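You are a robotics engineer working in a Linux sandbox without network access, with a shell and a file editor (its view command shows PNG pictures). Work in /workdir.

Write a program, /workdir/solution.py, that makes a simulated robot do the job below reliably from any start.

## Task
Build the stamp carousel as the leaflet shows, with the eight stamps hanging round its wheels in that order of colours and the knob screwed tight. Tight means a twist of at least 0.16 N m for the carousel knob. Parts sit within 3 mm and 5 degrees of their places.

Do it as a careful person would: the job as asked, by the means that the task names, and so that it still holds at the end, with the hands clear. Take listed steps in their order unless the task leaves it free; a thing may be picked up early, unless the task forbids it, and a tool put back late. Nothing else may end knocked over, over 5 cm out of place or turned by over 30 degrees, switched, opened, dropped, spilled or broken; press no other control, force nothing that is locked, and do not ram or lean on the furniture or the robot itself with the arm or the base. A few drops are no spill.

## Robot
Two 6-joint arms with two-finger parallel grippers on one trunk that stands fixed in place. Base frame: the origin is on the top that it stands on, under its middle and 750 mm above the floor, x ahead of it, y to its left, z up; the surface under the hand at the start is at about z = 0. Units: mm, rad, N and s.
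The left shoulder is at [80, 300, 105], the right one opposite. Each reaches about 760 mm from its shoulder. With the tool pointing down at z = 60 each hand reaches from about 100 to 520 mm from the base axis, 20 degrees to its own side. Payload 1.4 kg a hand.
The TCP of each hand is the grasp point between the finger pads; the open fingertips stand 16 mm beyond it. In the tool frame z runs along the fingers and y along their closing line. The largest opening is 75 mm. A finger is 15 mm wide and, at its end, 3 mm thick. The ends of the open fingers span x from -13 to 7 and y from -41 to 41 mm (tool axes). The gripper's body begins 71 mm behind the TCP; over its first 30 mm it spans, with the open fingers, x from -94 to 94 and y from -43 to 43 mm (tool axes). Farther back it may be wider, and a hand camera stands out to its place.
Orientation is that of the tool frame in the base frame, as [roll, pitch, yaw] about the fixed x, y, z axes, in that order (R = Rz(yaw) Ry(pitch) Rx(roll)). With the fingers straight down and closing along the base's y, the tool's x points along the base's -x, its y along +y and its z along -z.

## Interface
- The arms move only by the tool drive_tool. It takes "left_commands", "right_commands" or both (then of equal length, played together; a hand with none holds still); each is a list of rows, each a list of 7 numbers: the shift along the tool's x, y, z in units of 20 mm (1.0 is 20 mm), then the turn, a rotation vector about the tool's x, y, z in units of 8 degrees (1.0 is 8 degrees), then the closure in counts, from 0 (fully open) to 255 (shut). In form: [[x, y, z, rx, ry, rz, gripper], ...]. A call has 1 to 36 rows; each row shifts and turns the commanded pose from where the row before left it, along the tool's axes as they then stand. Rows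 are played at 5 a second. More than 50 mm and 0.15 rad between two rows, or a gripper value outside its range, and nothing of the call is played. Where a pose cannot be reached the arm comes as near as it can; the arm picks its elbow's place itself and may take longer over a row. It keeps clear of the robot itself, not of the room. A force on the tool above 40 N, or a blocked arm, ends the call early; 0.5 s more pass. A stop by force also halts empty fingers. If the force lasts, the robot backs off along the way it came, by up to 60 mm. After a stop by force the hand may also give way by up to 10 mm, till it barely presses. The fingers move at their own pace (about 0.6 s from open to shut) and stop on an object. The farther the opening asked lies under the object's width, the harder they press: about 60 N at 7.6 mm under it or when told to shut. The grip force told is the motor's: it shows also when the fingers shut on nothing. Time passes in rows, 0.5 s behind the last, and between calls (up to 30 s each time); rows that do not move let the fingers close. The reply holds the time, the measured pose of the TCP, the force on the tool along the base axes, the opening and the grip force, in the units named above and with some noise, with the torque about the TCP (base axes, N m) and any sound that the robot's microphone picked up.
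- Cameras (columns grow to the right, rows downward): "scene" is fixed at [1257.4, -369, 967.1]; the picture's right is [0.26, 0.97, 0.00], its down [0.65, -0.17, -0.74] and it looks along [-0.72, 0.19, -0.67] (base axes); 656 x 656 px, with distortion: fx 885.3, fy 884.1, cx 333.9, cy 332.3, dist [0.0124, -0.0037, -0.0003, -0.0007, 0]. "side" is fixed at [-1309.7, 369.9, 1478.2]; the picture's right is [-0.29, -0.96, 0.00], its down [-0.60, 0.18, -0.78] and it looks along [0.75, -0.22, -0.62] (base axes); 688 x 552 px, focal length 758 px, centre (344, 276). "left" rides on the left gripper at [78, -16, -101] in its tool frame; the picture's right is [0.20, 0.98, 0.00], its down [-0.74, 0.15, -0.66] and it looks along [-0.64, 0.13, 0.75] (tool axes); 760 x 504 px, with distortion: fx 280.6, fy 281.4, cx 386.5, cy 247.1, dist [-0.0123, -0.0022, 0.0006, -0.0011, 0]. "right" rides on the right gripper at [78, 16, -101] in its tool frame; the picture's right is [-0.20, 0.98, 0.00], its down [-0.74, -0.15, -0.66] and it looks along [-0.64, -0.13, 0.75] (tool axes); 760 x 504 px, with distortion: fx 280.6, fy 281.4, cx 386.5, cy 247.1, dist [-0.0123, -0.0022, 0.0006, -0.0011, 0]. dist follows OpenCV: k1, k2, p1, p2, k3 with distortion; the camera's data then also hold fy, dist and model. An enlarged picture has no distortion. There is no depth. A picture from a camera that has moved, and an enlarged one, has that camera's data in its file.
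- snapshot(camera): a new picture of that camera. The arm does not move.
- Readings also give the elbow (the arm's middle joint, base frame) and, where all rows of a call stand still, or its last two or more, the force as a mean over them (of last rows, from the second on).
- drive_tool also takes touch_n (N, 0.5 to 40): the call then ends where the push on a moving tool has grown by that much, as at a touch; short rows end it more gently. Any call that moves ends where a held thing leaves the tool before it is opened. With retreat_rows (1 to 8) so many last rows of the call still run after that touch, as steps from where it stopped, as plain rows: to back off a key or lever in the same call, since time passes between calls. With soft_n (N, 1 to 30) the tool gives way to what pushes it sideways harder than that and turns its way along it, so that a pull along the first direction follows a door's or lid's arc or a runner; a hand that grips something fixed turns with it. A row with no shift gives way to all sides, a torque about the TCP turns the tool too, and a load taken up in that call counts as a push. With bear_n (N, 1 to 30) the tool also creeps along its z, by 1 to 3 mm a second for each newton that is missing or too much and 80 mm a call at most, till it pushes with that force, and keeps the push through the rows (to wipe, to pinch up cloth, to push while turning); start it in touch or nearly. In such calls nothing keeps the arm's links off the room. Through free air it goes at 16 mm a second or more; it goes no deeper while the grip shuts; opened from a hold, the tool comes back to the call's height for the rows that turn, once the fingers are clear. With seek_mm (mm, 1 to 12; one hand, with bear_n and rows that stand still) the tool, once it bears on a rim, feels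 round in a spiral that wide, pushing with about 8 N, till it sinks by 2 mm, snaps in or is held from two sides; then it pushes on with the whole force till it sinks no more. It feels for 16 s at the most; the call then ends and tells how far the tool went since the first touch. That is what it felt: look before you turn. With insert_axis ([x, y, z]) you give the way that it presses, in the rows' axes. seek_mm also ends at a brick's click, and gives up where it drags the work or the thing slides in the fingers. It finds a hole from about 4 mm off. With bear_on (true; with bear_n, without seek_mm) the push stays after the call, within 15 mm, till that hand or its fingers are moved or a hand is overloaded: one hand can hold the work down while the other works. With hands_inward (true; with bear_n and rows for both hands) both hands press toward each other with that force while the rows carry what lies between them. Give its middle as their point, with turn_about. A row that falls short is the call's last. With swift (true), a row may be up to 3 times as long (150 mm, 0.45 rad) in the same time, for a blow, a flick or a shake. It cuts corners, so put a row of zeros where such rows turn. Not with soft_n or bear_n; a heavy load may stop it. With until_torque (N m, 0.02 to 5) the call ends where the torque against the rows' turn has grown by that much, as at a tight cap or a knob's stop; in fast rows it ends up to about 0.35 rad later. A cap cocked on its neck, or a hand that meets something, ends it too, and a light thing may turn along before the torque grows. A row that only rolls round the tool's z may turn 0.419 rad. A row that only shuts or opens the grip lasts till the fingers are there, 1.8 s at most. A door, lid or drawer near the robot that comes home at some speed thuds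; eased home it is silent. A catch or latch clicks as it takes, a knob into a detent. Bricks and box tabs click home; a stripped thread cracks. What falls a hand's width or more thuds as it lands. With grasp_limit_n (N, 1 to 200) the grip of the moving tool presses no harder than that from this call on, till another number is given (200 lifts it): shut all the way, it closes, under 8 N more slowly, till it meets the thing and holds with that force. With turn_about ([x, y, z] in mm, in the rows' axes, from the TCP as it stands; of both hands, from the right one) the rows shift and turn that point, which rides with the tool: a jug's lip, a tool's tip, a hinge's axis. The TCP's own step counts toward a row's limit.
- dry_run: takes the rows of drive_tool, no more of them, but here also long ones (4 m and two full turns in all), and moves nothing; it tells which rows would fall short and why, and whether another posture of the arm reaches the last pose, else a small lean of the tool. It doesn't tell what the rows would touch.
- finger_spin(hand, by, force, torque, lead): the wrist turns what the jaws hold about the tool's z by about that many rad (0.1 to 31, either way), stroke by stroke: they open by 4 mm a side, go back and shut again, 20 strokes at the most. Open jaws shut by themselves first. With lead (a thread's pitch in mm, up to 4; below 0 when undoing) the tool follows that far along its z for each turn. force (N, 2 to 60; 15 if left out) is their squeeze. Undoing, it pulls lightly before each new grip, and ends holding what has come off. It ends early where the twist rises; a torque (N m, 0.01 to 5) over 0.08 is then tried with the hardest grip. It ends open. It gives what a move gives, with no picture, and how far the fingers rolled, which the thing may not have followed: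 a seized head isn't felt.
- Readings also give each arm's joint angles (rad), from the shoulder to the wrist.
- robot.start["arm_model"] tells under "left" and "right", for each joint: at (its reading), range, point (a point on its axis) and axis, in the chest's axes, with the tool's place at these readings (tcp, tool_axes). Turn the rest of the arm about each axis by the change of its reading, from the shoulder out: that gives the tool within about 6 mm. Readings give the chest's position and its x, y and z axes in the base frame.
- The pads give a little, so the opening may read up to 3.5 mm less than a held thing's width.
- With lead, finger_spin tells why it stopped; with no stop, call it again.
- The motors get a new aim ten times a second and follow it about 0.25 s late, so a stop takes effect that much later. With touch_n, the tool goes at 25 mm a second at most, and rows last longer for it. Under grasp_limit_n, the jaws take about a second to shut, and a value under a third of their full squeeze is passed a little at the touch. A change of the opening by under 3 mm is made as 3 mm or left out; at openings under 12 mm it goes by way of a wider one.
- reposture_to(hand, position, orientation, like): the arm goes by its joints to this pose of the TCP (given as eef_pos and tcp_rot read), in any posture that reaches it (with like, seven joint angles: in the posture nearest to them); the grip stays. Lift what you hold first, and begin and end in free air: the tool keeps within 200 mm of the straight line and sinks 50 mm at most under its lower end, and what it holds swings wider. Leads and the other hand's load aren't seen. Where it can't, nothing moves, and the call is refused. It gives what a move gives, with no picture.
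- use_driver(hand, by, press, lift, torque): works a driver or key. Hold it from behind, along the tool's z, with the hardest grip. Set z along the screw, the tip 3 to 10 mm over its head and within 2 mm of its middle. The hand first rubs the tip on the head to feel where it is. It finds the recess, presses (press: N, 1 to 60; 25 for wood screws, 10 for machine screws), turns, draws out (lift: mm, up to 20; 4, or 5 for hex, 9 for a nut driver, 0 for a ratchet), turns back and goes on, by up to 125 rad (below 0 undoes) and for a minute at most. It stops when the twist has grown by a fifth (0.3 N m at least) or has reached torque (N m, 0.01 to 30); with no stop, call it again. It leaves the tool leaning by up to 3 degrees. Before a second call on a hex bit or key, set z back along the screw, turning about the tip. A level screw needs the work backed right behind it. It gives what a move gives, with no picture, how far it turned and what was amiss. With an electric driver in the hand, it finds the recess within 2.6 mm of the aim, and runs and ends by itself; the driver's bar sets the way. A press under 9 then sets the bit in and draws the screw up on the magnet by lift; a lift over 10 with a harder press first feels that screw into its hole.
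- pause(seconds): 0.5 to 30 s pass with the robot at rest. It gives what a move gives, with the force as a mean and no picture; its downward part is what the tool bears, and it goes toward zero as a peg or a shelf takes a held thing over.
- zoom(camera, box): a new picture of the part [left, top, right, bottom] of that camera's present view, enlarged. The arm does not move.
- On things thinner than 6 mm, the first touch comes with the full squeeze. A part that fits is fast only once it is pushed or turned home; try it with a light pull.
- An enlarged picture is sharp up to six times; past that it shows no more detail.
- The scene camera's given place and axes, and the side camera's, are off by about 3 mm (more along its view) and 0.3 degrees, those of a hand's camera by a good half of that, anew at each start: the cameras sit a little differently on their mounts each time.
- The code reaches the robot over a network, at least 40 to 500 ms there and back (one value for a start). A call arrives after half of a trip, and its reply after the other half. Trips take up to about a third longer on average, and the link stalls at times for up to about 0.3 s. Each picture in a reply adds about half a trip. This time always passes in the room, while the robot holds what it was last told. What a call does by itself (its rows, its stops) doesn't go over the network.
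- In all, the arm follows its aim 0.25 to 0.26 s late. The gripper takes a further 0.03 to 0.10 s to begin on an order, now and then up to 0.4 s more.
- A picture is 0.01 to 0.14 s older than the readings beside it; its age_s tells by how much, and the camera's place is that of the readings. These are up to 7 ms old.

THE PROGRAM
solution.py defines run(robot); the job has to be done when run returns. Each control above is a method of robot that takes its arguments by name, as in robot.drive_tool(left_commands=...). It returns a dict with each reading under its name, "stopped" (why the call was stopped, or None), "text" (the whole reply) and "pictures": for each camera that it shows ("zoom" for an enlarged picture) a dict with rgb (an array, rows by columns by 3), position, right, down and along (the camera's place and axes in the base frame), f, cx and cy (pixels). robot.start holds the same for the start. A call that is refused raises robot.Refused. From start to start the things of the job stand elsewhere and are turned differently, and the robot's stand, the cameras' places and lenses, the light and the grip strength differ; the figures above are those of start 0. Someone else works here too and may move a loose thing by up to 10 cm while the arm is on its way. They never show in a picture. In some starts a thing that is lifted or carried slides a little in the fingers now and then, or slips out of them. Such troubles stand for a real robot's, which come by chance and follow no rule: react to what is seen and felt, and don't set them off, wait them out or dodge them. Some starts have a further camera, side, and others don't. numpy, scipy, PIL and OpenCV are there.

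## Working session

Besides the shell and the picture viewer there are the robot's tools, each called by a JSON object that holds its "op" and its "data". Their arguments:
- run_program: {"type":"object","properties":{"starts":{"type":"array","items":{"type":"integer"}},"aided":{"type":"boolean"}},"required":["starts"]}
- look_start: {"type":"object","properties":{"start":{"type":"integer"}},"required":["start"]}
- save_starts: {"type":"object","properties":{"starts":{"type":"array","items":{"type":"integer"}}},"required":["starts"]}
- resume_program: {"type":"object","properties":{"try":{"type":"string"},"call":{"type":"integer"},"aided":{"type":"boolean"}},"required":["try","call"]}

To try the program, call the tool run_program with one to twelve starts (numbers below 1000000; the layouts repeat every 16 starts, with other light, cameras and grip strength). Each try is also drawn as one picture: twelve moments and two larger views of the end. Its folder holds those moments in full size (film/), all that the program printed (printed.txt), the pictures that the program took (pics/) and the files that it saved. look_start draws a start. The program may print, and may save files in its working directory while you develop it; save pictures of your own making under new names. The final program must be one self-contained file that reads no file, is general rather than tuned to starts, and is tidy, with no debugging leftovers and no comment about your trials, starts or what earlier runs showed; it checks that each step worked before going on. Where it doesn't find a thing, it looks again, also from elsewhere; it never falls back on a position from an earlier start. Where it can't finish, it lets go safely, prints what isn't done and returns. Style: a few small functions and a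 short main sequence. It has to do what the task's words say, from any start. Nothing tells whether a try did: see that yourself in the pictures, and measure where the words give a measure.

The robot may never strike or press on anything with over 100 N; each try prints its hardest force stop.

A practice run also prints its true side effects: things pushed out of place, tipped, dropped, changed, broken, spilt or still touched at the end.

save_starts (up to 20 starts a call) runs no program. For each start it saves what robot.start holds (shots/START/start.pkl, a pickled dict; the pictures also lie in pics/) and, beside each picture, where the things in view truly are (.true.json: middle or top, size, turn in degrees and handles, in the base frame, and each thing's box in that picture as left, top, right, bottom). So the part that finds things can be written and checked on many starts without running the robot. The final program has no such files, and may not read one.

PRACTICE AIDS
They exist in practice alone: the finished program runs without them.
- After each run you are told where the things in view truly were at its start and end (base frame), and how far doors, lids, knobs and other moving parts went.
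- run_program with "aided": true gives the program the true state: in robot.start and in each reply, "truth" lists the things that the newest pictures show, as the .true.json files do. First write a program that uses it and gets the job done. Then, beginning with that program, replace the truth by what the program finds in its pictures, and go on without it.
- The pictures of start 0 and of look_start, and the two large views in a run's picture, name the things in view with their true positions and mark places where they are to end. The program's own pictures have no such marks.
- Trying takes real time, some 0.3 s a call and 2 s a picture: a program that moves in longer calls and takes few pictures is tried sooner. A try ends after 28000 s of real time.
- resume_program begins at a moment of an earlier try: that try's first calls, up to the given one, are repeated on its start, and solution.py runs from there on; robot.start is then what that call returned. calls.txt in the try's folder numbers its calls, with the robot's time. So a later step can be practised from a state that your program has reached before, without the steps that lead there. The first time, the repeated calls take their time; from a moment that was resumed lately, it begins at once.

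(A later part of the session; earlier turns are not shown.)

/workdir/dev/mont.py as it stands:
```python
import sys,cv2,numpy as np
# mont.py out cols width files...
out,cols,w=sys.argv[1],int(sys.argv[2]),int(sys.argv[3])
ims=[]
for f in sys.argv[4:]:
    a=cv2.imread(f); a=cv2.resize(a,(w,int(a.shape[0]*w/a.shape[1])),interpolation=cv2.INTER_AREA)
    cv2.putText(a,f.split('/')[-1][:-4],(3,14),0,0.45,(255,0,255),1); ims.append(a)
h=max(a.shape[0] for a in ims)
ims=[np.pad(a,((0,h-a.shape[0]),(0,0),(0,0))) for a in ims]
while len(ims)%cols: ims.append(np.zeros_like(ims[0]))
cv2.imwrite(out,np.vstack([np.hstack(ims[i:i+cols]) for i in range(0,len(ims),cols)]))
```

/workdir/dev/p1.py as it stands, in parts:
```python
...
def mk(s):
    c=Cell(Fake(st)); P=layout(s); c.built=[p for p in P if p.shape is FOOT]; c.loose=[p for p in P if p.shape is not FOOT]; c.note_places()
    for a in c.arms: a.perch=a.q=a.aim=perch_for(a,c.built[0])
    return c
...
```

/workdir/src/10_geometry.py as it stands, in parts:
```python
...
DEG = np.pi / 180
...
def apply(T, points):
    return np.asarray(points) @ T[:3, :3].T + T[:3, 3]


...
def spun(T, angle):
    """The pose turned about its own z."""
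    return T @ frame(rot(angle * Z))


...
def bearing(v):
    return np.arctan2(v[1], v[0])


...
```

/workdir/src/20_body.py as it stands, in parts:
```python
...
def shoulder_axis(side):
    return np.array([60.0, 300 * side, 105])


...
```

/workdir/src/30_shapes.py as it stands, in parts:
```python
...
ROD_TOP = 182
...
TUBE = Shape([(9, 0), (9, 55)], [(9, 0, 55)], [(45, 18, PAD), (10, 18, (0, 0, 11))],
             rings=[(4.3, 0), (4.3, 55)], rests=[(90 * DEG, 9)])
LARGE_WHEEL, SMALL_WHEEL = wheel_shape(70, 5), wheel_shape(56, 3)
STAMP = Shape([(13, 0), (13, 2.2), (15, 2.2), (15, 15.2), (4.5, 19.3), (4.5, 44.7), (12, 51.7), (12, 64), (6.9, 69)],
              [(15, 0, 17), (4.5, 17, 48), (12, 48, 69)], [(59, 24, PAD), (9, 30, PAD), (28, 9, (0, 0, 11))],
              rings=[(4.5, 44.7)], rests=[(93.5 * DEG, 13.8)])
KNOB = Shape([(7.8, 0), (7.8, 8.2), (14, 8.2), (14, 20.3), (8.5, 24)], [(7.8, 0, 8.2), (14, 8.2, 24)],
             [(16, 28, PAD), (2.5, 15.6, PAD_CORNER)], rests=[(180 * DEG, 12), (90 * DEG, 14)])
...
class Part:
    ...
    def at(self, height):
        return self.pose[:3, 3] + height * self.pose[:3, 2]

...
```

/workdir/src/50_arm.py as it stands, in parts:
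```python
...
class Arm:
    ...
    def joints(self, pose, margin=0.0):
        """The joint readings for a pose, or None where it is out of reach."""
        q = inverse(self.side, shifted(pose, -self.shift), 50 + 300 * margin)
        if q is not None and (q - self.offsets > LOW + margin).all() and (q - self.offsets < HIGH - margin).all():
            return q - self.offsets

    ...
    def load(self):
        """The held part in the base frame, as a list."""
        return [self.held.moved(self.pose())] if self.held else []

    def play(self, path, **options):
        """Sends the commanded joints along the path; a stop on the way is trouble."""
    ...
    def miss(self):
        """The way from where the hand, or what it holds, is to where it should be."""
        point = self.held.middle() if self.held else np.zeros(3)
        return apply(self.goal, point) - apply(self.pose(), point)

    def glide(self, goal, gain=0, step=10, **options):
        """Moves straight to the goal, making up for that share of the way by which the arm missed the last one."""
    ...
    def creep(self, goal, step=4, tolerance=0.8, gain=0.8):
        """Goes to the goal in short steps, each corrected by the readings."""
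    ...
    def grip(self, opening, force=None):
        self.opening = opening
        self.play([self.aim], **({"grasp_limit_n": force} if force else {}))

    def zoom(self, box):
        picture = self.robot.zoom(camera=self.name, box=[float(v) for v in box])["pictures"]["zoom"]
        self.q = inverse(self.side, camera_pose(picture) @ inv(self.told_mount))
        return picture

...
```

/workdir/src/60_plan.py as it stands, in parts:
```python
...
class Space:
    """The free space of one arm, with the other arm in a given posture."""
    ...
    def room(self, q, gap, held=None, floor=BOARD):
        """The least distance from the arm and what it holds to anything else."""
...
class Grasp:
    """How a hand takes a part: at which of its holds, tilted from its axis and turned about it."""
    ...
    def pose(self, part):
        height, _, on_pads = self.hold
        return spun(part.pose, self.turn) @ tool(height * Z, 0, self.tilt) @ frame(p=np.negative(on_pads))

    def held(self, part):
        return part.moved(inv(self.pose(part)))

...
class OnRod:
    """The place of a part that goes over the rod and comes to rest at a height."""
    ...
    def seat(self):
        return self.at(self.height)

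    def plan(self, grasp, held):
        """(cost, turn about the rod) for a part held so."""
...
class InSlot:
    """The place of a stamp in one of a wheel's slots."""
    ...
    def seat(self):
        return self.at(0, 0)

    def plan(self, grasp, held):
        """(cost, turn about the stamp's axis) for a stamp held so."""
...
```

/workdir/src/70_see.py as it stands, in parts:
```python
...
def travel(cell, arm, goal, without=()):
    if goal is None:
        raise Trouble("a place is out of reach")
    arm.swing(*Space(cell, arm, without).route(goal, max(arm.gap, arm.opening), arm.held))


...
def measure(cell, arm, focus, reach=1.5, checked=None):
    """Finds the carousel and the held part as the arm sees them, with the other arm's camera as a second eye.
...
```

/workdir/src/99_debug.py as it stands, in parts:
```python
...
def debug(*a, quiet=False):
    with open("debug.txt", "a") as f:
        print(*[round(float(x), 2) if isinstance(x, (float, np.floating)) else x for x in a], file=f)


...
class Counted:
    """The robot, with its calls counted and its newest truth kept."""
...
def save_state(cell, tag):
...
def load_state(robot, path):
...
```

View /workdir/runs/021_start4/film.png

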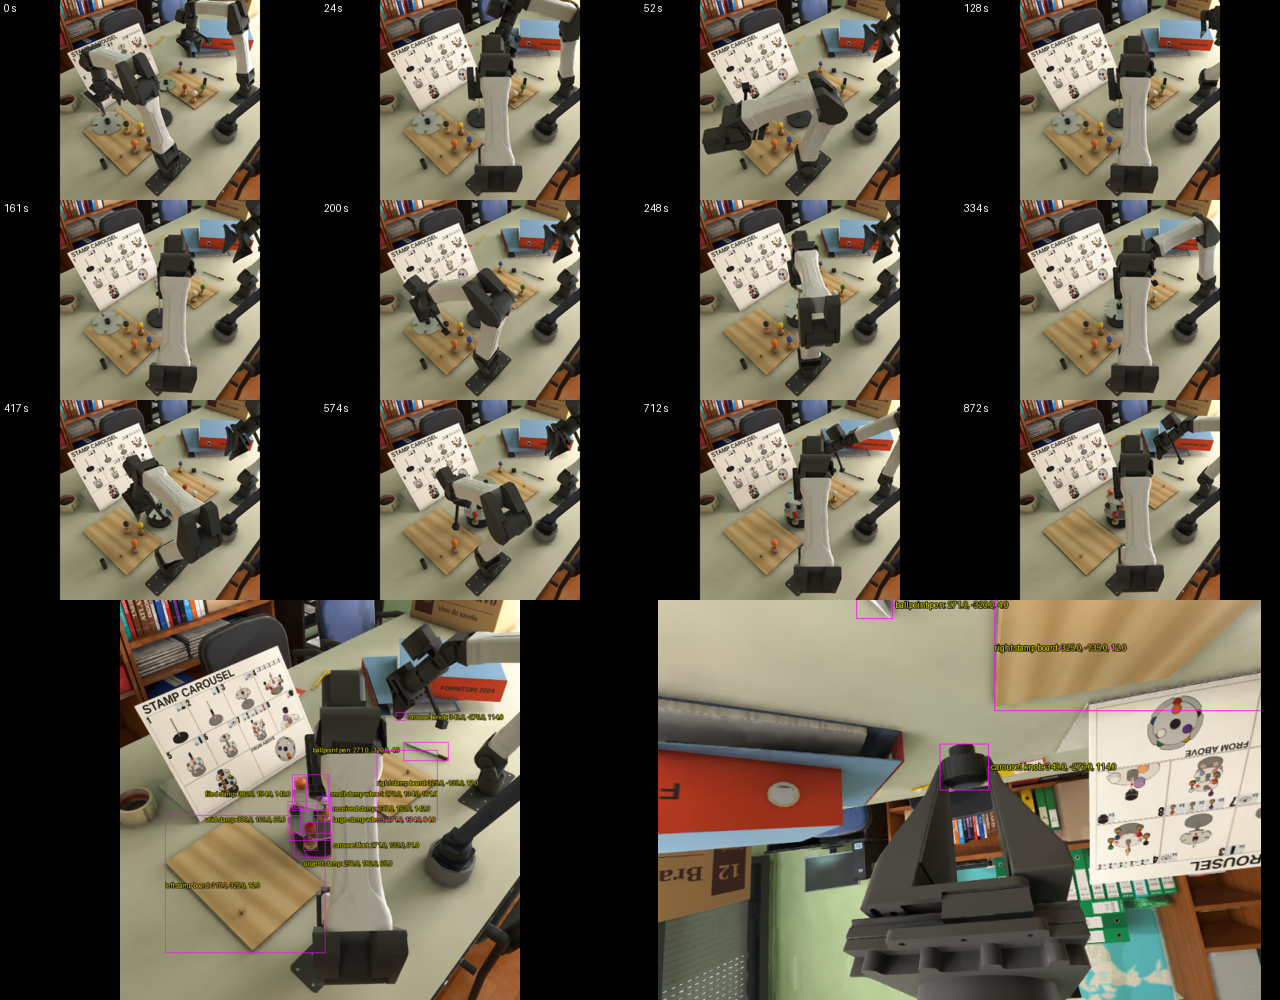

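```bash
cd /workdir && for s in 3 4; do echo "--- $s"; grep "state\|plan\|CHECK\|stopped\|SOUND" runs/021_start$s/debug.txt | cut -c1-160; done; ls runs/021_start4 | head -30; tail -12 runs/021_start3/debug.txt | cut -c1-200
```

```text
--- 3
=== state survey call 64 time 67.2 97.1 real 120
plan  14.1 right (45, 18, (0, 0, 8)) 40.0
   CHECK 0.0 0.99 [-0.32 -0.11 -0.51] [ 0.83  0.92 -0.  ]
=== state rod18 call 126 time 67.2 178.9 real 211
plan  14.43 left (17, 24, (0, 0, 8)) 35.0
SOUND 163 heard: thud
   CHECK 0.93 0.92 [ 0.12 -0.07  0.24] [-0.03 -0.03 -0.  ]
=== state rod73 call 168 time 221.4 178.9 real 268
plan green 17.08 right (59, 24, (0, 0, 8)) 40.0
   CHECK 0.95 0.94 [ 0.25 -0.11  0.26] [ 1.37 -1.82 -0.  ]
=== state green call 230 time 221.4 307.7 real 393
plan blue 17.1 left (59, 24, (0, 0, 8)) 30.0
   CHECK 0.81 0.84 [-0.66 -0.69 -0.1 ] [-0.21 -0.55  0.  ]
=== state blue call 282 time 359.5 307.7 real 465
plan black 17.14 right (59, 24, (0, 0, 8)) 50.0
   CHECK 0.86 0.92 [0.57 0.27 0.01] [ 0.16 -0.31 -0.  ]
=== state black call 332 time 390.0 418.2 real 535
plan yellow 18.23 right (59, 24, (0, 0, 8)) 50.0
   CHECK 0.82 0.72 [ 0.19 -0.79  0.04] [ 0.22  0.87 -0.  ]
=== state yellow call 402 time 456.4 489.6 real 615
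plan red 19.75 right (59, 24, (0, 0, 8)) 20.0
   CHECK 0.83 0.74 [ 0.82 -0.15 -0.41] [-2.12  0.82  0.  ]
=== state red call 446 time 456.4 534.6 real 678
plan  12.6 right (45, 18, (0, 0, 8)) 35.0
   CHECK 0.89 0.82 [-0.05  0.13 -0.24] [-0.02  0.11 -0.  ]
=== state rod95 call 504 time 456.4 587.8 real 743
plan  13.96 right (17, 24, (0, 0, 8)) 40.0
   CHECK 0.92 0.89 [-0.25 -0.11  0.46] [ 0.13  0.1  -0.  ]
=== state rod150 call 544 time 456.4 634.0 real 796
plan orange 16.32 left (59, 24, (0, 0, 8)) 50.0
   CHECK 0.7 0.88 [ 0.5  -0.27  0.06] [-0.29  0.45  0.  ]
=== state orange call 600 time 698.1 634.0 real 872
plan purple 17.03 right (59, 24, (0, 0, 8)) 50.0
   CHECK 0.82 0.8 [-0.24 -0.33  0.08] [ 1.32 -1.27 -0.  ]
=== state purple call 659 time 698.1 758.4 real 939
plan white 17.05 right (59, 24, (0, 0, 8)) 30.0
   CHECK 0.88 0.74 [0.05 0.16 0.5 ] [-0.55 -0.24 -0.  ]
=== state white call 704 time 698.1 805.2 real 994
plan  24.58 right (16, 28, (0, 0, 8)) 35.0
--- 4
=== state survey call 58 time 61.6 93.5 real 115
plan  14.03 left (45, 18, (0, 0, 8)) 40.0
   CHECK 0.87 0.99 [-0.44 -0.71 -0.85] [-0.93  0.53 -0.  ]
=== state rod18 call 123 time 192.8 161.4 real 220
plan  14.35 left (17, 24, (0, 0, 8)) 35.0
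   CHECK 0.97 0.99 [ 0.26 -0.14 -0.83] [-0.07  0.06 -0.  ]
=== state rod73 call 185 time 253.5 161.4 real 308
plan green 15.69 right (59, 24, (0, 0, 8)) 30.0
   CHECK 0.97 0.92 [ 0.09 -0.46  0.33] [-0.33 -0.48 -0.  ]
=== state green call 243 time 253.5 339.8 real 425
plan blue 17.82 right (59, 24, (0, 0, 8)) 50.0
   CHECK 0.88 0.91 [-0.39 -0.34  0.35] [-0.36 -0.59  0.  ]
=== state blue call 302 time 373.8 412.2 real 518
plan yellow 17.57 left (59, 24, (0, 0, 8)) 20.0
   CHECK 0.89 0.86 [ 0.13  0.   -0.07] [ 0.86  0.99 -0.  ]
=== state yellow call 345 time 460.5 412.2 real 575
plan red 17.92 left (59, 24, (0, 0, 8)) 30.0
   CHECK 0.88 0.88 [-0.52  1.21  0.38] [ 0.56  0.38 -0.  ]
=== state red call 404 time 522.4 412.2 real 657
plan black 18.91 left (59, 24, (0, 0, 8)) 50.0
   CHECK 0.83 0.97 [-0.16 -0.33  0.16] [1.37 1.08 0.  ]
=== state black call 462 time 584.0 412.2 real 734
plan  15.48 left (45, 18, (0, 0, 8)) 35.0
   CHECK 0.96 0.95 [-0.1   0.29  0.14] [-0.05 -0.02  0.  ]
=== state rod95 call 510 time 635.5 412.2 real 793
plan  12.75 left (17, 24, (0, 0, 8)) 35.0
   CHECK 0.96 0.94 [-0.2   0.35  0.25] [-0.12  0.07  0.  ]
=== state rod150 call 554 time 685.9 412.2 real 854
plan purple 15.69 right (59, 24, (0, 0, 8)) 50.0
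   CHECK 0.88 0.83 [ 0.45 -0.59  0.05] [ 1.04 -1.38 -0.  ]
=== state purple call 597 time 685.9 742.3 real 928
plan white 15.89 left (59, 24, (0, 0, 8)) 50.0
   CHECK 0.85 0.78 [-0.18  0.26  0.62] [ 0.54 -0.04 -0.  ]
=== state white call 643 time 792.3 742.3 real 989
plan orange 19.99 left (59, 24, (0, 0, 8)) 30.0
   CHECK 0.96 0.91 [ 0.15  0.34 -0.17] [ 0.04  2.42 -0.  ]
=== state orange call 694 time 844.1 742.3 real 1065
plan  28.29 right (16, 28, (0, 0, 8)) 40.0
=== state knob call 720 time 844.1 871.4 real 1091
calls.txt
dbg
debug.txt
film
film.png
pics
printed.txt
solution.py
state_black.pkl
state_blue.pkl
state_green.pkl
state_knob.pkl
state_orange.pkl
state_purple.pkl
state_red.pkl
state_rod150.pkl
state_rod18.pkl
state_rod73.pkl
state_rod95.pkl
state_survey.pkl
state_white.pkl
state_yellow.pkl
in the slot 0.22 0.19 6.84 [ 0.33 -0.32  0.1 ]
  crept 2 2 [-0.18  0.51  0.01]
measure right [0.85 0.78 0.   0.  ] [0.12] [0.01] [-0.6  0.   0.  -0.2  0.1 -0. ] [ 2.4  3.8 -3.3 -0.2  1.  -1. ]
   truth carousel[339, -49, 91]t0y-143 spacer[339, -49, 123]t0y65 large[340, -49, 84]t0y-76 urgent[373, -10, 65]t2y-15 shipped[312, -5, 65]t1y-31 checked[289, -62, 65]t1y2 draft[335, -101, 65]t1y-150 
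   CHECK 0.88 0.74 [0.05 0.16 0.5 ] [-0.55 -0.24 -0.  ]
route right 1 53.03
=== state white call 704 time 698.1 805.2 real 994
plan  24.58 right (16, 28, (0, 0, 8)) 35.0
route right 1 78.83
spot right [0.95 0.72] [ 0.77 -0.64 -0.44] in hand [-0.62 -5.13 95.6 ] []
  crept 2 2 [-0.07 -0.37  0.67]
spot right [0.21] [-1.96  2.57 -9.94] in hand [ 9.38  2.14 49.99] []
```

```bash
cd /workdir && cat dev/p1.py && cat dev/off.py && cat dev/p2.py && cat build.py
```

```text
from off import *
import off
st=pickle.load(open('../shots/0/start.pkl','rb'))
def mk(s):
    c=Cell(Fake(st)); P=layout(s); c.built=[p for p in P if p.shape is FOOT]; c.loose=[p for p in P if p.shape is not FOOT]; c.note_places()
    for a in c.arms: a.perch=a.q=a.aim=perch_for(a,c.built[0])
    return c
def show(p): return 'NONE' if p is None else f"{p[1].arm.name[0]}{p[1].tilt/DEG:.0f}:{p[1].cost:.0f}+{p[0]-p[1].cost:.0f}"
if __name__=='__main__':
  for s in range(int(sys.argv[1]),16,2):
    c=mk(s); t=time.time(); out=f"{s} "+str([(a.perch/DEG).round().astype(int).tolist()[:4] for a in c.arms])
    for sh,h in ((TUBE,16),(LARGE_WHEEL,71),(TUBE,93),(SMALL_WHEEL,148),(KNOB,178)):
        pl=OnRod(c,h); opts=[(direct_plan(c,p,pl),p) for p in c.loose if p.shape is sh]
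        out+=' | '+' '.join(show(o) for o,p in opts)
        p=min(opts,key=lambda o:o[0][0] if o[0] else 1e9)[1]; c.loose.remove(p); p.pose=pl.seat(); c.built.append(p)
        if sh is SMALL_WHEEL: c.loose=[p for p in c.loose if p.shape is not STAMP]
    print(out,round(time.time()-t),flush=True)
import sys,glob,json,os
os.environ['OMP_NUM_THREADS']=os.environ['OPENBLAS_NUM_THREADS']='1'
for f in sorted(glob.glob('/workdir/src/*.py')): exec(compile(open(f).read(),f,'exec'))
cv2.setNumThreads(1)
NAMES=dict(void='black',draft='yellow',checked='green',shipped='blue',urgent='red',export='purple',received='white',filed='orange')
def true_parts(things):
    out=[]
    for t in things:
        n=t['name']; sh={'carousel foot':FOOT,'spacer tube':TUBE,'large stamp wheel':LARGE_WHEEL,'small stamp wheel':SMALL_WHEEL,'carousel knob':KNOB}.get(n,STAMP if n.endswith('stamp') else None)
        if sh is None: continue
        R=rot((t['yaw']-90*bool(sh.slots))*DEG*Z)@rot(-t['tilt']*DEG*X)
        out.append(Part(sh,frame(R,t['centre']-R[:,2]*sh.height/2),NAMES.get(n.split()[0],n)))
    return out
def layout(s):
    th={}
    for f in glob.glob(f'/workdir/shots/{s%16}/pics/*.true.json'):
        for t in json.load(open(f))['things']: th[(t['name'],tuple(t['centre']))]=t
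    return true_parts(th.values())
class Fake:
    def __init__(s,st): s.start=st
    def drive_tool(s,**k): return s.start
    def zoom(s,camera,box): return {'pictures':{'zoom':s.start['pictures'][camera]}}
def load(run):
    st,log=pickle.load(open(run+'/log.pkl','rb'))
    for e in log: e['pic']['rgb']=cv2.imdecode(e['pic']['rgb'],1)
    arms={n:Arm(Fake(st),n) for n in SIDES}
    arms['left'].other,arms['right'].other=arms['right'],arms['left']
    return arms,log
def view_of(arms,e):
    for a,q in zip(arms.values(),e['qs']): a.q=q
    a=arms[e['arm']]; return a.view(e['pic'])
def sheet(ims,cols,w,out='/tmp/m.jpg'):
    ims=[cv2.resize(i,(w,int(i.shape[0]*w/i.shape[1])),interpolation=cv2.INTER_AREA) for i in ims]; h=max(i.shape[0] for i in ims)
    S=np.zeros((h*-(-len(ims)//cols),w*cols,3),np.uint8)
    for k,i in enumerate(ims): S[k//cols*h:k//cols*h+i.shape[0],k%cols*w:k%cols*w+w]=i
    cv2.imwrite(out,S,[1,88])
def debug(*a,**k): pass
def calibrated(run):
    arms,log=load(run); obs=pickle.load(open('/workdir/dev/feet2.pkl','rb'))[run]
    place=calibrate(list(arms.values()),[(arms[n],qs[n=='right'],p) for n,qs,p,s in obs if s>.7])
    P=layout(int(run.split('start')[1])); F=[p for p in P if p.shape is FOOT][0]
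    d=place-F.pose[:3,3]
    return [view_of(arms,e) for e in log if e['tag']=='survey'],[p.moved(frame(p=d)) for p in P]
RUNS=[r[:-8] for r in sorted(glob.glob('../runs/01[12]*/log.pkl'))]
def crop(v,p,parts=(),size=150,w=60):
    im=draw(v,list(parts)); u=v.px(p.middle()); r=w*v.f/v.depth(p.middle()); k=size/2/r
    return cv2.warpAffine(im,np.array([[-k,0,size/2+k*u[0]],[0,-k,size/2+k*u[1]]]),(size,size))
from p1 import *
for s in map(int,sys.argv[1:]):
    c=mk(s); t=time.time(); out=f"{s}"
    for base, wheel, names in ((18, LARGE_WHEEL, ("red", "blue", "green", "yellow", "black")), (95, SMALL_WHEEL, ("orange", "white", "purple")),(172,KNOB,())):
        def do(jobs):
            global out
            plan = cheapest((*plan, part, place) for part, place in jobs if (plan := plan_for(c, part, place)))
            if not plan: out+=' NONE'+str([(p.name,p.middle()[:2].round().tolist()) for p,_ in jobs]); plan=(0,None,*jobs[0])
            else: out+=f" {plan[2].name[:3]}{'' if plan[1].hold==plan[2].shape.holds[0] else '*%d'%plan[1].hold[0]}:"+show(plan)
            _,g,p,pl=plan; c.loose.remove(p); p.pose=pl.seat(); c.built.append(p)
        for shape, height in ((TUBE, base), (wheel, base + 55)) if names else ((KNOB,172),):
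            do([(p, OnRod(c, height)) for p in c.loose if p.shape is shape])
        if names:
            slots = slots_for(c, c.built[-1], names)
            for _ in names: do([(p, slots[p.name]) for p in c.loose if p.name in slots])
    print(out,round(time.time()-t),flush=True)
import glob,sys,re
final='final' in sys.argv
main=[a for a in sys.argv[1:] if a.endswith('.py')]
parts=[open(f).read().rstrip('\n') for f in sorted(glob.glob('/workdir/src/*.py')) if not(final and 'debug' in f)]
parts+=[open(f).read() for f in main]
s='\n\n\n'.join(parts)+'\n'
if final: s=''.join(l for l in s.splitlines(True) if '# DEBUG' not in l)
open('/workdir/solution.py','w').write(s)
print(len(s.splitlines()),'lines')
```

```bash
cd /workdir/dev && cat > p10.py <<'E'
from p1 import *
for s in (0,4,7,9,10):
    c=mk(s); c.loose=[]; f=c.built[0]
    for sh,h in ((TUBE,18),(LARGE_WHEEL,73),(TUBE,95),(SMALL_WHEEL,150)):
        c.built.append(Part(sh,OnRod(c,h).seat()))
        if sh.slots: w=c.built[-1]; c.built+=[Part(STAMP,InSlot(c,w,k).seat()) for k in range(sh.slots)]
    for a in c.arms:
        sp=Space(c,a,c.built[:1]); b=bearing(f.at(0)-shoulder_axis(a.side)); out=f"{s} {a.name} r={norm((f.at(0)-shoulder_axis(a.side))[:2]):.0f}"
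        for tilt in (15,20,25,30,35,40,50,60):
            ok=[]
            for t in range(-180,180,5):
                good=True
                for h in (172,184):
                    g=Grasp(a,KNOB.holds[0],tilt*DEG,b+t*DEG); q=a.joints(g.pose(Part(KNOB,OnRod(c,h).seat())),0.06)
                    good&= q is not None and sp.room(q,36)>2
                ok.append(good)
            ts=np.arange(-180,180,5)[np.array(ok,bool)]
            out+=f" | {tilt}: "+(f"{ts.min()}..{ts.max()}({len(ts)*5})" if len(ts) else "-")
        print(out,flush=True)
E
timeout 500 python3 p10.py
```

```text
0 left r=447 | 15: - | 20: - | 25: 120..175(60) | 30: -180..175(90) | 35: -180..175(110) | 40: -180..175(120) | 50: -180..175(130) | 60: -180..175(140)
0 right r=393 | 15: - | 20: -180..175(70) | 25: -180..175(100) | 30: -180..175(120) | 35: -180..175(125) | 40: -180..175(130) | 50: -180..175(140) | 60: -180..175(140)
4 left r=269 | 15: -180..175(90) | 20: -180..175(110) | 25: -180..175(120) | 30: -180..175(125) | 35: -180..175(130) | 40: -180..175(130) | 50: -180..175(130) | 60: -180..175(120)
4 right r=482 | 15: - | 20: - | 25: - | 30: -180..175(60) | 35: -180..175(90) | 40: -180..175(95) | 50: -180..175(90) | 60: -180..175(95)
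7 left r=396 | 15: - | 20: 60..125(70) | 25: 45..140(100) | 30: 40..150(115) | 35: 35..155(125) | 40: 30..155(130) | 50: 30..160(135) | 60: 25..160(140)
7 right r=389 | 15: - | 20: 60..130(75) | 25: 45..145(105) | 30: 40..150(115) | 35: 35..155(125) | 40: 30..155(130) | 50: 30..160(135) | 60: 25..160(140)
9 left r=322 | 15: 45..115(75) | 20: 30..130(105) | 25: 20..140(125) | 30: 20..140(125) | 35: 15..145(135) | 40: 15..145(135) | 50: 15..145(135) | 60: 15..145(135)
9 right r=493 | 15: - | 20: - | 25: - | 30: 60..100(45) | 35: 40..120(85) | 40: 30..130(105) | 50: 20..140(125) | 60: 40..145(110)
10 left r=347 | 15: 85..135(55) | 20: 65..160(100) | 25: 55..165(115) | 30: 50..170(125) | 35: 50..175(130) | 40: 45..175(135) | 50: 45..175(135) | 60: 45..175(135)
10 right r=559 | 15: - | 20: - | 25: - | 30: - | 35: - | 40: - | 50: 70..150(85) | 60: 60..165(110)
```

```bash
cd /workdir && cat > dev/k1.py <<'E'
def knob_truth(robot, arm):
    r = robot.zoom(camera=arm.name, box=[0, 0, 760, 504])
    return " ".join(f"{t['name'].split()[1]}{t['centre']}t{t.get('tilt')}y{t['yaw']:.0f}" for t in r["truth"] if "carousel" in t["name"] or "small" in t["name"])


def run(robot):
    robot = Counted(robot, 720)
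    cell = load_state(robot, "/workdir/runs/021_start4/state_knob.pkl")
    arm = [a for a in cell.arms if a.held][0]
    place = OnRod(cell, 172)
    space = Space(cell, arm, cell.built[:1])
    turns = np.arange(-360, 360, 5) * DEG
    best = place.plan(arm.grasp, arm.held)[1]
    ok = lambda t: all(arm.joints(spun(place.at(h), t) @ inv(arm.held.pose), 0.06) is not None for h in (170, 200))
    hi = lo = best
    while ok(hi + 5 * DEG): hi += 5 * DEG
    while ok(lo - 5 * DEG): lo -= 5 * DEG
    debug("turns", lo / DEG, best / DEG, hi / DEG)

    def over(height, turn=hi):
        return spun(place.at(ROD_TOP + height), turn) @ inv(arm.held.pose)

    travel(cell, arm, arm.joints(over(20)))
    for reach, h in ((4, 6), (1.5, 3), (1.5, 3), (1.5, 0), (1.5, -2), (1.5, -4), (1.5, -6), (1.5, -8), (1.5, None)):
        measure(cell, arm, place.at(ROD_TOP)[:3, 3], reach)
        *aside, height = apply(inv(place.at(ROD_TOP)), arm.load()[0].at(0))
        debug("over the rod", np.array([*aside, height]), (inv(place.at(0)) @ arm.load()[0].pose)[:2, 2] / DEG, arm.reply.get("right_ft_force"), knob_truth(robot, arm))
        save_state(cell, f"k{h}")
        if h is not None:
            arm.creep(over(h), step=5, tolerance=0.7 if h > 0 else 9, gain=np.array([0.8, 0.8, 0.8 if h > 0 else 0.3]))
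E
python3 build.py dev/k1.py
```

```text
1663 lines
```

{"op": "resume_program", "data": {"try": "021_start4", "call": 720, "aided": true}}

```text
start 4: the program ran to its end; ended at 911 s after 46 calls; force stops 0; side effects: sc knob is still touched; picture: runs/022_start4/film.png
truly, at the start (base frame, mm): carousel foot middle [271.0, 133.0, 91.0], turned -177.0 degrees; spacer tube middle [254.0, 459.0, 28.0], turned 148.0 degrees; large stamp wheel middle [421.0, 320.0, 19.0], turned 7.0 degrees; urgent stamp middle [284.0, -68.0, 43.0], turned -93.0 degrees; shipped stamp middle [186.0, 279.0, 43.0], turned 16.0 degrees; checked stamp middle [215.0, -129.0, 43.0], turned -93.0 degrees; draft stamp middle [265.0, 256.0, 43.0], turned 72.0 degrees; void stamp middle [315.0, 291.0, 43.0], turned 85.0 degrees; spacer tube middle [246.0, -196.0, 36.0], turned -93.0 degrees; small stamp wheel middle [415.0, -69.0, 19.0], turned -6.0 degrees; filed stamp middle [219.0, 331.0, 43.0], turned -101.0 degrees; received stamp middle [219.0, -64.0, 43.0], turned -93.0 degrees; export stamp middle [430.0, -213.0, 43.0], turned -25.0 degrees; carousel knob middle [373.0, -274.0, 12.0], turned 74.0 degrees; left stamp board middle [315.0, 325.0, 12.0], turned -90.0 degrees; ballpoint pen middle [271.0, -320.0, 4.0], turned -172.0 degrees
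truly, at the end (base frame, mm): carousel foot middle [271.0, 133.0, 91.0], turned -177.0 degrees; spacer tube middle [271.0, 134.0, 123.0], turned 85.0 degrees; large stamp wheel middle [271.0, 134.0, 84.0], turned -12.0 degrees; urgent stamp middle [250.0, 182.0, 65.0], turned -100.0 degrees; shipped stamp middle [219.0, 128.0, 65.0], turned -7.0 degrees; checked stamp middle [260.0, 82.0, 65.0], turned -46.0 degrees; draft stamp middle [316.0, 107.0, 65.0], turned 62.0 degrees; void stamp middle [309.0, 169.0, 65.0], turned -4.0 degrees; small stamp wheel middle [270.0, 134.0, 161.0], turned 2.0 degrees; filed stamp middle [302.0, 154.0, 142.0], turned -152.0 degrees; received stamp middle [237.0, 152.0, 142.0], turned -71.0 degrees; export stamp middle [272.0, 94.0, 142.0], turned 36.0 degrees; carousel knob middle [270.0, 134.0, 194.0], turned -177.0 degrees; left stamp board middle [315.0, 325.0, 12.0], turned -90.0 degrees; right stamp board middle [325.0, -135.0, 12.0], turned -93.0 degrees; stamp carousel leaflet middle [610.0, 90.0, 133.0], turned -90.0 degrees
truly, parts that move: file cover turns from 0 (shut) to 178 (open) degrees: -0 at the start, -0 to -0 on the way, -0 at the end
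```

```bash
cd /workdir && grep -v "truth\|crept" runs/022_start4/debug.txt | cut -c1-260; ls runs/022_start4/dbg; tail -3 runs/022_start4/calls.txt | cut -c1-400
```

```text
turns 20.0 90.0 110.0
route right 1 35.3
measure right [0.86 0.8  0.9  0.79] [ 0.6 -2.6  0.8 -0.5 -0.  -0. ] [0.05] [0.53] [-0.7 -1.6  2.1  0.8  0.   0. ] [ 1.4  2.6 -3.5 -0.2  0.7 -0.2]
over the rod [ 4.23 -2.55 24.35] [-0.3   1.15] [0.2, -0.2, 0.0] foot[271.0, 133.0, 91.0]t0y-177 stamp[270.0, 134.0, 161.0]t0y2 knob[274.0, 131.0, 218.0]t0y-177
=== state k6 call 724 time 0 876.2 real 790
measure right [0.85 0.81 0.93 0.78] [-0.1  0.4 -0.   0.1  0.1 -0. ] [0.08] [-0.] [ 0.   0.5  0.4 -0.2 -0.1 -0. ] [ 1.5  2.2 -3.9  0.   0.8 -0.2]
over the rod [-1.23  0.25  3.72] [0.44 0.78] [0.6, 1.0, 0.1] foot[271.0, 133.0, 91.0]t0y-177 stamp[270.0, 134.0, 161.0]t0y2 knob[269.0, 134.0, 198.0]t0y-177
=== state k3 call 735 time 0 885.0 real 804
measure right [0.85 0.8  0.97 0.69] [-0.   0.1 -0.1  0.   0.1 -0. ] [-0.04] [-0.09] [ 0.5 -0.1  0.3 -0.1 -0.1 -0. ] [ 1.   2.4 -4.2  0.1  0.9 -0.1]
over the rod [-1.52  0.52  2.71] [0.58 0.67] [1.0, 0.8, 0.4] foot[271.0, 133.0, 91.0]t0y-177 stamp[270.0, 134.0, 161.0]t0y2 knob[269.0, 134.0, 197.0]t0y-177
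=== state k3 call 742 time 0 890.7 real 813
measure right [0.83 0.81 0.95 0.69] [ 0.  -0.1  0.   0.2  0.1 -0. ] [-0.08] [-0.04] [ 0.9 -0.5 -0.2  0.   0.  -0. ] [ 0.2  2.9 -4.   0.1  0.9 -0.1]
over the rod [-1.53  0.49  2.81] [0.61 0.49] [0.6, 0.2, 0.2] foot[271.0, 133.0, 91.0]t0y-177 stamp[270.0, 134.0, 161.0]t0y2 knob[269.0, 134.0, 197.0]t0y-177
=== state k0 call 746 time 0 893.6 real 820
measure right [0.85 0.8  0.97 0.71] [ 0.  -0.1  0.   0.  -0.   0. ] [0.02] [0.07] [-0.1  0.2 -0.4  0.  -0.  -0. ] [ 0.3  2.6 -3.6  0.1  0.9 -0.1]
over the rod [-2.24 -0.9   5.56] [0.53 0.56] [-0.5, -0.3, -0.3] foot[271.0, 133.0, 91.0]t0y-177 stamp[270.0, 134.0, 161.0]t0y2 knob[268.0, 133.0, 200.0]t0y-177
=== state k-2 call 750 time 0 896.6 real 826
measure right [0.82 0.8  0.89 0.71] [-0.   0.1  0.  -0.2 -0.1  0. ] [-0.12] [-0.09] [ 1.1 -0.3  0.1 -0.   0.  -0. ] [-0.8  2.9 -3.7  0.1  0.9  0. ]
over the rod [-1.97 -0.8   5.62] [0.28 0.7 ] [0.0, 1.5, 0.0] foot[271.0, 133.0, 91.0]t0y-177 stamp[270.0, 134.0, 161.0]t0y2 knob[268.0, 133.0, 200.0]t0y-177
=== state k-4 call 754 time 0 899.5 real 832
measure right [0.86 0.79 0.92 0.73] [-0.1 -0.   0.1 -0.5 -0.3  0. ] [-0.09] [-0.22] [-0.1 -0.4  0.1 -0.1 -0.  -0. ] [-1.   3.2 -3.8  0.1  0.9  0.2]
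over the rod [-1.07  0.73 -0.43] [0.21 0.84] [0.0, -0.7, 1.8] foot[271.0, 133.0, 91.0]t0y-177 stamp[270.0, 134.0, 161.0]t0y2 knob[269.0, 135.0, 194.0]t0y-177
=== state k-6 call 758 time 0 902.5 real 841
measure right [0.86 0.79 0.92 0.75] [-0.   0.  -0.  -0.  -0.1  0. ] [-0.] [0.02] [ 0.2  0.  -0.1 -0.1 -0.  -0. ] [-1.   3.3 -3.7  0.2  1.   0.2]
over the rod [-0.99  0.64 -0.39] [0.41 0.04] [0.3, 1.1, 2.1] foot[271.0, 133.0, 91.0]t0y-177 stamp[270.0, 134.0, 161.0]t0y2 knob[270.0, 134.0, 194.0]t1y-177
=== state k-8 call 762 time 0 905.5 real 851
measure right [0.86 0.8  0.9  0.75] [ 0.  -0.  -0.   0.1  0.1 -0. ] [-0.] [0.] [ 0.1  0.1 -0.5 -0.  -0.  -0. ] [-1.2  3.2 -3.3  0.2  1.   0.2]
over the rod [-0.93  0.7  -0.4 ] [ 0.37 -0.53] [0.5, 0.8, 3.6] foot[271.0, 133.0, 91.0]t0y-177 stamp[270.0, 134.0, 161.0]t0y2 knob[270.0, 134.0, 194.0]t1y-177
=== state kNone call 766 time 0 908.5 real 862
001_measure.jpg
002_measure.jpg
003_measure.jpg
004_measure.jpg
005_measure.jpg
006_measure.jpg
007_measure.jpg
008_measure.jpg
009_measure.jpg
010_measure.jpg
011_measure.jpg
012_measure.jpg
013_measure.jpg
014_measure.jpg
015_measure.jpg
016_measure.jpg
017_measure.jpg
018_measure.jpg
764 908.6 s zoom
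765 908.9 s zoom
766 910.6 s zoom
```

```bash
cd /workdir && grep "crept" runs/022_start4/debug.txt | cut -c1-260; grep crept runs/021_start4/debug.txt | awk '{print $2,$3}' | sort | uniq -c | sort -k1nr | head -20; python3 dev/mont.py /tmp/m.jpg 2 640 runs/022_start4/dbg/017* runs/022_start4/dbg/018*
```

```text
  crept 3 8 [ 0.31 -0.46  1.68]
  crept 1 4 [-0.04 -0.17  0.16]
  crept 1 1 [-0.13 -0.05  0.54]
  crept 1 1 [ 1.39  0.57 -4.98]
  crept 1 1 [ 0.04  1.18 -7.46]
  crept 1 1 [ 0.3  -0.57 -3.15]
  crept 1 1 [-0.16 -0.47 -5.33]
  crept 1 1 [-0.14 -0.5  -7.28]
     29 2 2
      8 3 3
      8 4 4
      8 5 5
      5 1 6
      4 1 1
      3 1 4
      3 4 9
      3 5 10
      2 1 2
      2 1 3
      2 2 3
      2 2 5
      2 2 7
      2 5 6
      2 5 9
      1 1 5
      1 2 6
      1 3 8
      1 4 5
```

View /tmp/m.jpg

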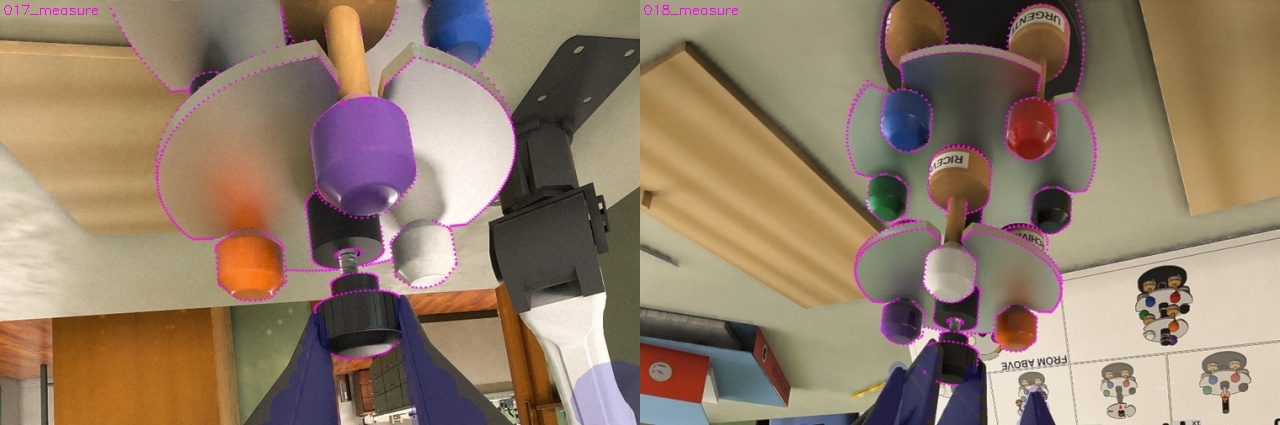

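```bash
cd /workdir && cat > dev/k2.py <<'E'
def knob_truth(robot, arm):
    r = robot.zoom(camera=arm.name, box=[0, 0, 760, 504])
    return " ".join(f"{t['name'].split()[1]}{t['centre']}t{t.get('tilt')}y{t['yaw']:.0f}" for t in r["truth"] if "carousel" in t["name"] or "small" in t["name"])


def run(robot):
    robot = Counted(robot, 766)
    cell = load_state(robot, "/workdir/runs/022_start4/state_kNone.pkl")
    arm = [a for a in cell.arms if a.held][0]
    place = OnRod(cell, 172)
    hi, lo = 110 * DEG, 20 * DEG
    held = arm.held
    print(robot.zoom(camera=arm.name, box=[0, 0, 760, 504])["truth"][:3])

    def over(height, turn):
        return spun(place.at(ROD_TOP + height), turn) @ inv(held.pose)

    h = -8
    for k in range(6):
        for t in np.linspace(hi, lo, 10)[1:]:
            arm.glide(over(h, t), np.array([0.8, 0.8, 0.0 if k == 0 else 0.3]))
            debug("  step", t / DEG, arm.miss(), arm.reply["right_ft_force"], arm.reply["right_ft_torque"])
        debug("stroke", k, knob_truth(robot, arm))
        if k == 0:
            measure(cell, arm, place.at(ROD_TOP)[:3, 3], 1.5)
            debug("over the rod", apply(inv(place.at(ROD_TOP)), arm.load()[0].at(0)))
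            arm.creep(over(-1, lo), gain=np.array([0.8, 0.8, 0.3]), tolerance=9)
            h = -1
        arm.grip(38)
        debug("open", k, knob_truth(robot, arm))
        for t in np.linspace(lo, hi, 7)[1:]:
            arm.glide(over(h, t), 0.7)
            debug("  back", t / DEG, arm.miss())
        arm.creep(over(h, hi), tolerance=1)
        arm.grip(0, 25)
        debug("shut", k, arm.gap, knob_truth(robot, arm))
        save_state(cell, f"s{k}")
E
python3 build.py dev/k2.py
```

```text
1670 lines
```

{"op": "resume_program", "data": {"try": "022_start4", "call": 766, "aided": true}}

```text
start 4: the program ran to its end; ended at 1057 s after 143 calls; force stops 0; side effects: none; picture: runs/023_start4/film.png
truly, at the start (base frame, mm): carousel foot middle [271.0, 133.0, 91.0], turned -177.0 degrees; spacer tube middle [254.0, 459.0, 28.0], turned 148.0 degrees; large stamp wheel middle [421.0, 320.0, 19.0], turned 7.0 degrees; urgent stamp middle [284.0, -68.0, 43.0], turned -93.0 degrees; shipped stamp middle [186.0, 279.0, 43.0], turned 16.0 degrees; checked stamp middle [215.0, -129.0, 43.0], turned -93.0 degrees; draft stamp middle [265.0, 256.0, 43.0], turned 72.0 degrees; void stamp middle [315.0, 291.0, 43.0], turned 85.0 degrees; spacer tube middle [246.0, -196.0, 36.0], turned -93.0 degrees; small stamp wheel middle [415.0, -69.0, 19.0], turned -6.0 degrees; filed stamp middle [219.0, 331.0, 43.0], turned -101.0 degrees; received stamp middle [219.0, -64.0, 43.0], turned -93.0 degrees; export stamp middle [430.0, -213.0, 43.0], turned -25.0 degrees; carousel knob middle [373.0, -274.0, 12.0], turned 74.0 degrees; left stamp board middle [315.0, 325.0, 12.0], turned -90.0 degrees; ballpoint pen middle [271.0, -320.0,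 4.0], turned -172.0 degrees
truly, at the end (base frame, mm): carousel foot middle [271.0, 133.0, 91.0], turned -177.0 degrees; spacer tube middle [271.0, 134.0, 123.0], turned 85.0 degrees; large stamp wheel middle [271.0, 134.0, 84.0], turned -12.0 degrees; urgent stamp middle [250.0, 182.0, 65.0], turned -100.0 degrees; shipped stamp middle [219.0, 128.0, 65.0], turned -7.0 degrees; checked stamp middle [260.0, 82.0, 65.0], turned -46.0 degrees; draft stamp middle [316.0, 107.0, 65.0], turned 62.0 degrees; void stamp middle [310.0, 169.0, 65.0], turned -4.0 degrees; small stamp wheel middle [270.0, 134.0, 161.0], turned 2.0 degrees; filed stamp middle [303.0, 154.0, 142.0], turned -155.0 degrees; received stamp middle [237.0, 151.0, 142.0], turned -70.0 degrees; export stamp middle [272.0, 95.0, 142.0], turned 35.0 degrees; carousel knob middle [424.0, 462.0, 13.0], turned 26.0 degrees; left stamp board middle [315.0, 325.0, 12.0], turned -90.0 degrees; right stamp board middle [325.0, -135.0, 12.0], turned -93.0 degrees; stamp carousel leaflet middle [610.0, 90.0, 133.0], turned -90.0 degrees
[{'name': 'carousel foot', 'centre': [271.0, 133.0, 91.0], 'size': [120.0, 120.0, 182.0], 'yaw': -177.0, 'tilt': 0, 'foot_top_z': [0.0, 182.0]}, {'name': 'spacer tube', 'centre': [271.0, 134.0, 123.0], 'size': [18.0, 18.0, 55.0], 'yaw': 85.0, 'tilt': 0, 'foot_top_z': [95.0, 150.0]}, {'name': 'large stamp wheel', 'centre': [271.0, 134.0, 84.0], 'size': [140.0, 139.0, 22.0], 'yaw': -12.0, 'tilt': 0, 'foot_top_z': [73.0, 95.0]}]
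```

```bash
cd /workdir && grep -v "truth\|crept" runs/023_start4/debug.txt | head -42 | cut -c1-200
```

```text
  step 100.0 [ 0.26 -1.27 -7.5 ] [0.4, 0.1, 3.6] [-0.03, 0.04, 0.02]
  step 90.0 [-1.71 -1.18 -7.97] [0.3, 0.4, 5.1] [-0.05, 0.04, 0.01]
  step 80.0 [-1.22 -1.75 -7.96] [1.0, 0.9, 2.8] [-0.04, 0.09, 0.02]
  step 70.0 [-2.5  -0.77 -8.29] [1.0, 0.6, 4.0] [-0.01, 0.05, 0.03]
  step 60.0 [-2.41 -0.46 -8.17] [0.8, -0.7, 1.5] [0.03, 0.01, 0.01]
  step 50.0 [-0.91  2.19 -7.87] [1.4, -0.9, -0.3] [0.03, -0.01, 0.02]
  step 40.0 [ 0.08  2.6  -8.18] [-0.7, -2.1, -0.8] [0.06, 0.0, 0.03]
  step 30.0 [ 0.32  2.75 -7.89] [-1.1, -2.9, 0.2] [0.0, -0.03, 0.04]
  step 20.0 [ 0.95  2.62 -7.76] [-0.7, -2.2, -0.1] [-0.02, 0.03, 0.01]
stroke 0 foot[271.0, 133.0, 91.0]t0y-177 stamp[270.0, 134.0, 161.0]t0y2 knob[272.0, 130.0, 194.0]t1y94 carousel[610.0, 90.0, 133.0]t0y-90
measure right [0.8  0.8  0.84 0.64] [ 0.4  0.1 -0.1 -0.2  0.6  0. ] [0.12] [0.16] [-1.8  1.1  0.8 -0.4 -0.  -0. ] [ 0.5  2.1 -4.   0.6  1.   0.1]
over the rod [ 1.15 -3.42 -0.63]
SOUND 782 heard: thud
open 0 foot[271.0, 133.0, 91.0]t0y-177 stamp[271.0, 134.0, 161.0]t0y2 knob[283.0, 191.0, 167.0]t87y-93 carousel[610.0, 90.0, 133.0]t0y-90
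SOUND 784 heard: thud
  back 35.0 [ 2.4  -4.39  8.59]
  back 50.0 [ 0.43 -1.33  3.64]
  back 65.0 [ 0.11 -1.91  1.81]
  back 80.0 [ 0.32  0.74 -1.9 ]
  back 95.0 [ 0.32  1.46 -6.88]
  back 110.0 [ 0.01  0.47 -2.27]
shut 0 0.0 foot[271.0, 133.0, 91.0]t0y-177 stamp[270.0, 134.0, 161.0]t0y2 knob[424.0, 462.0, 13.0]t88y26 carousel[610.0, 90.0, 133.0]t0y-90
=== state s0 call 795 time 0 938.6 real 107
  step 100.0 [-3.15 -2.02  7.41] [0.9, 0.3, 0.1] [0.0, 0.05, 0.01]
  step 90.0 [-1.18  0.23  4.99] [2.1, 2.5, 2.2] [-0.02, 0.01, 0.03]
  step 80.0 [0.84 0.2  4.67] [1.4, 1.4, 1.5] [-0.03, 0.02, 0.03]
  step 70.0 [0.2  0.5  3.24] [0.1, 0.9, 0.8] [-0.02, 0.01, 0.0]
  step 60.0 [0.98 0.56 3.27] [0.3, 0.5, -0.1] [-0.03, -0.02, 0.04]
  step 50.0 [ 0.25  0.89 -6.37] [-0.7, 0.2, 0.4] [0.02, -0.01, 0.05]
  step 40.0 [ 0.27 -1.08 -6.05] [0.6, -1.9, -0.8] [0.02, 0.01, 0.05]
  step 30.0 [-0.79  0.76 -4.49] [0.2, -2.3, -1.2] [0.03, 0.02, 0.03]
  step 20.0 [ 0.77 -0.12 -3.12] [-0.4, -1.6, -1.0] [0.0, 0.01, 0.0]
stroke 1 foot[271.0, 133.0, 91.0]t0y-177 stamp[270.0, 134.0, 161.0]t0y2 knob[424.0, 462.0, 13.0]t88y26 carousel[610.0, 90.0, 133.0]t0y-90
open 1 foot[271.0, 133.0, 91.0]t0y-177 stamp[270.0, 134.0, 161.0]t0y2 knob[424.0, 462.0, 13.0]t88y26 carousel[610.0, 90.0, 133.0]t0y-90
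  back 35.0 [ 1.12 -1.56  5.32]
  back 50.0 [-0.02 -2.04  3.31]
  back 65.0 [-0.34 -0.09  3.11]
  back 80.0 [ 0.24  1.14 -9.98]
  back 95.0 [ 0.93  0.88 -1.47]
  back 110.0 [-0.16 -0.14 -0.84]
shut 1 0.0 foot[271.0, 133.0, 91.0]t0y-177 stamp[270.0, 134.0, 161.0]t0y2 knob[424.0, 462.0, 13.0]t88y26 carousel[610.0, 90.0, 133.0]t0y-90
=== state s1 call 817 time 0 961.0 real 127
```

```bash
cd /workdir && cat > dev/k3.py <<'E'
def knob_truth(robot, arm):
    r = robot.zoom(camera=arm.name, box=[0, 0, 760, 504])
    return " ".join(f"{t['name'].split()[1]}{t['centre']}t{t.get('tilt')}y{t['yaw']:.0f}" for t in r["truth"] if t["name"] in ("carousel foot", "carousel knob"))


def run(robot):
    robot = Counted(robot, 766)
    cell = load_state(robot, "/workdir/runs/022_start4/state_kNone.pkl")
    arm = [a for a in cell.arms if a.held][0]
    place = OnRod(cell, 172)
    hi, lo = 110 * DEG, 20 * DEG
    held = arm.held
    log = []

    def over(height, turn):
        return spun(place.at(ROD_TOP + height), turn) @ inv(held.pose)

    def go(aim, tag):
        before = arm.q
        arm.play(list(np.linspace(arm.aim, aim, int(abs(aim - arm.aim).max() / 0.09) + 2)[1:]))
        log.append((tag, aim, arm.q))
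        debug(tag, "moved", (arm.q - before) / DEG, "lag", (aim - arm.q) / DEG)

    arm.glide(over(30, hi))
    for h in (33, 36, 39, 36, 33, 30, 27, 24):
        go(arm.joints(over(h, hi)), f"h{h}")
    for t in (*np.linspace(hi, lo, 10)[1:], *np.linspace(lo, hi, 10)[1:]):
        go(arm.joints(over(24, t)), f"t{t / DEG:.0f}")
    q0 = arm.aim
    for s in (*np.arange(0.15, 2.5, 0.15), *np.arange(2.4, -0.1, -0.15)):
        go(q0 + s * DEG * np.array([1, -1, -1, -1, 1, 1]), f"s{s:.2f}")
    pickle.dump(log, open("log.pkl", "wb"))
E
python3 build.py dev/k3.py
```

```text
1665 lines
```

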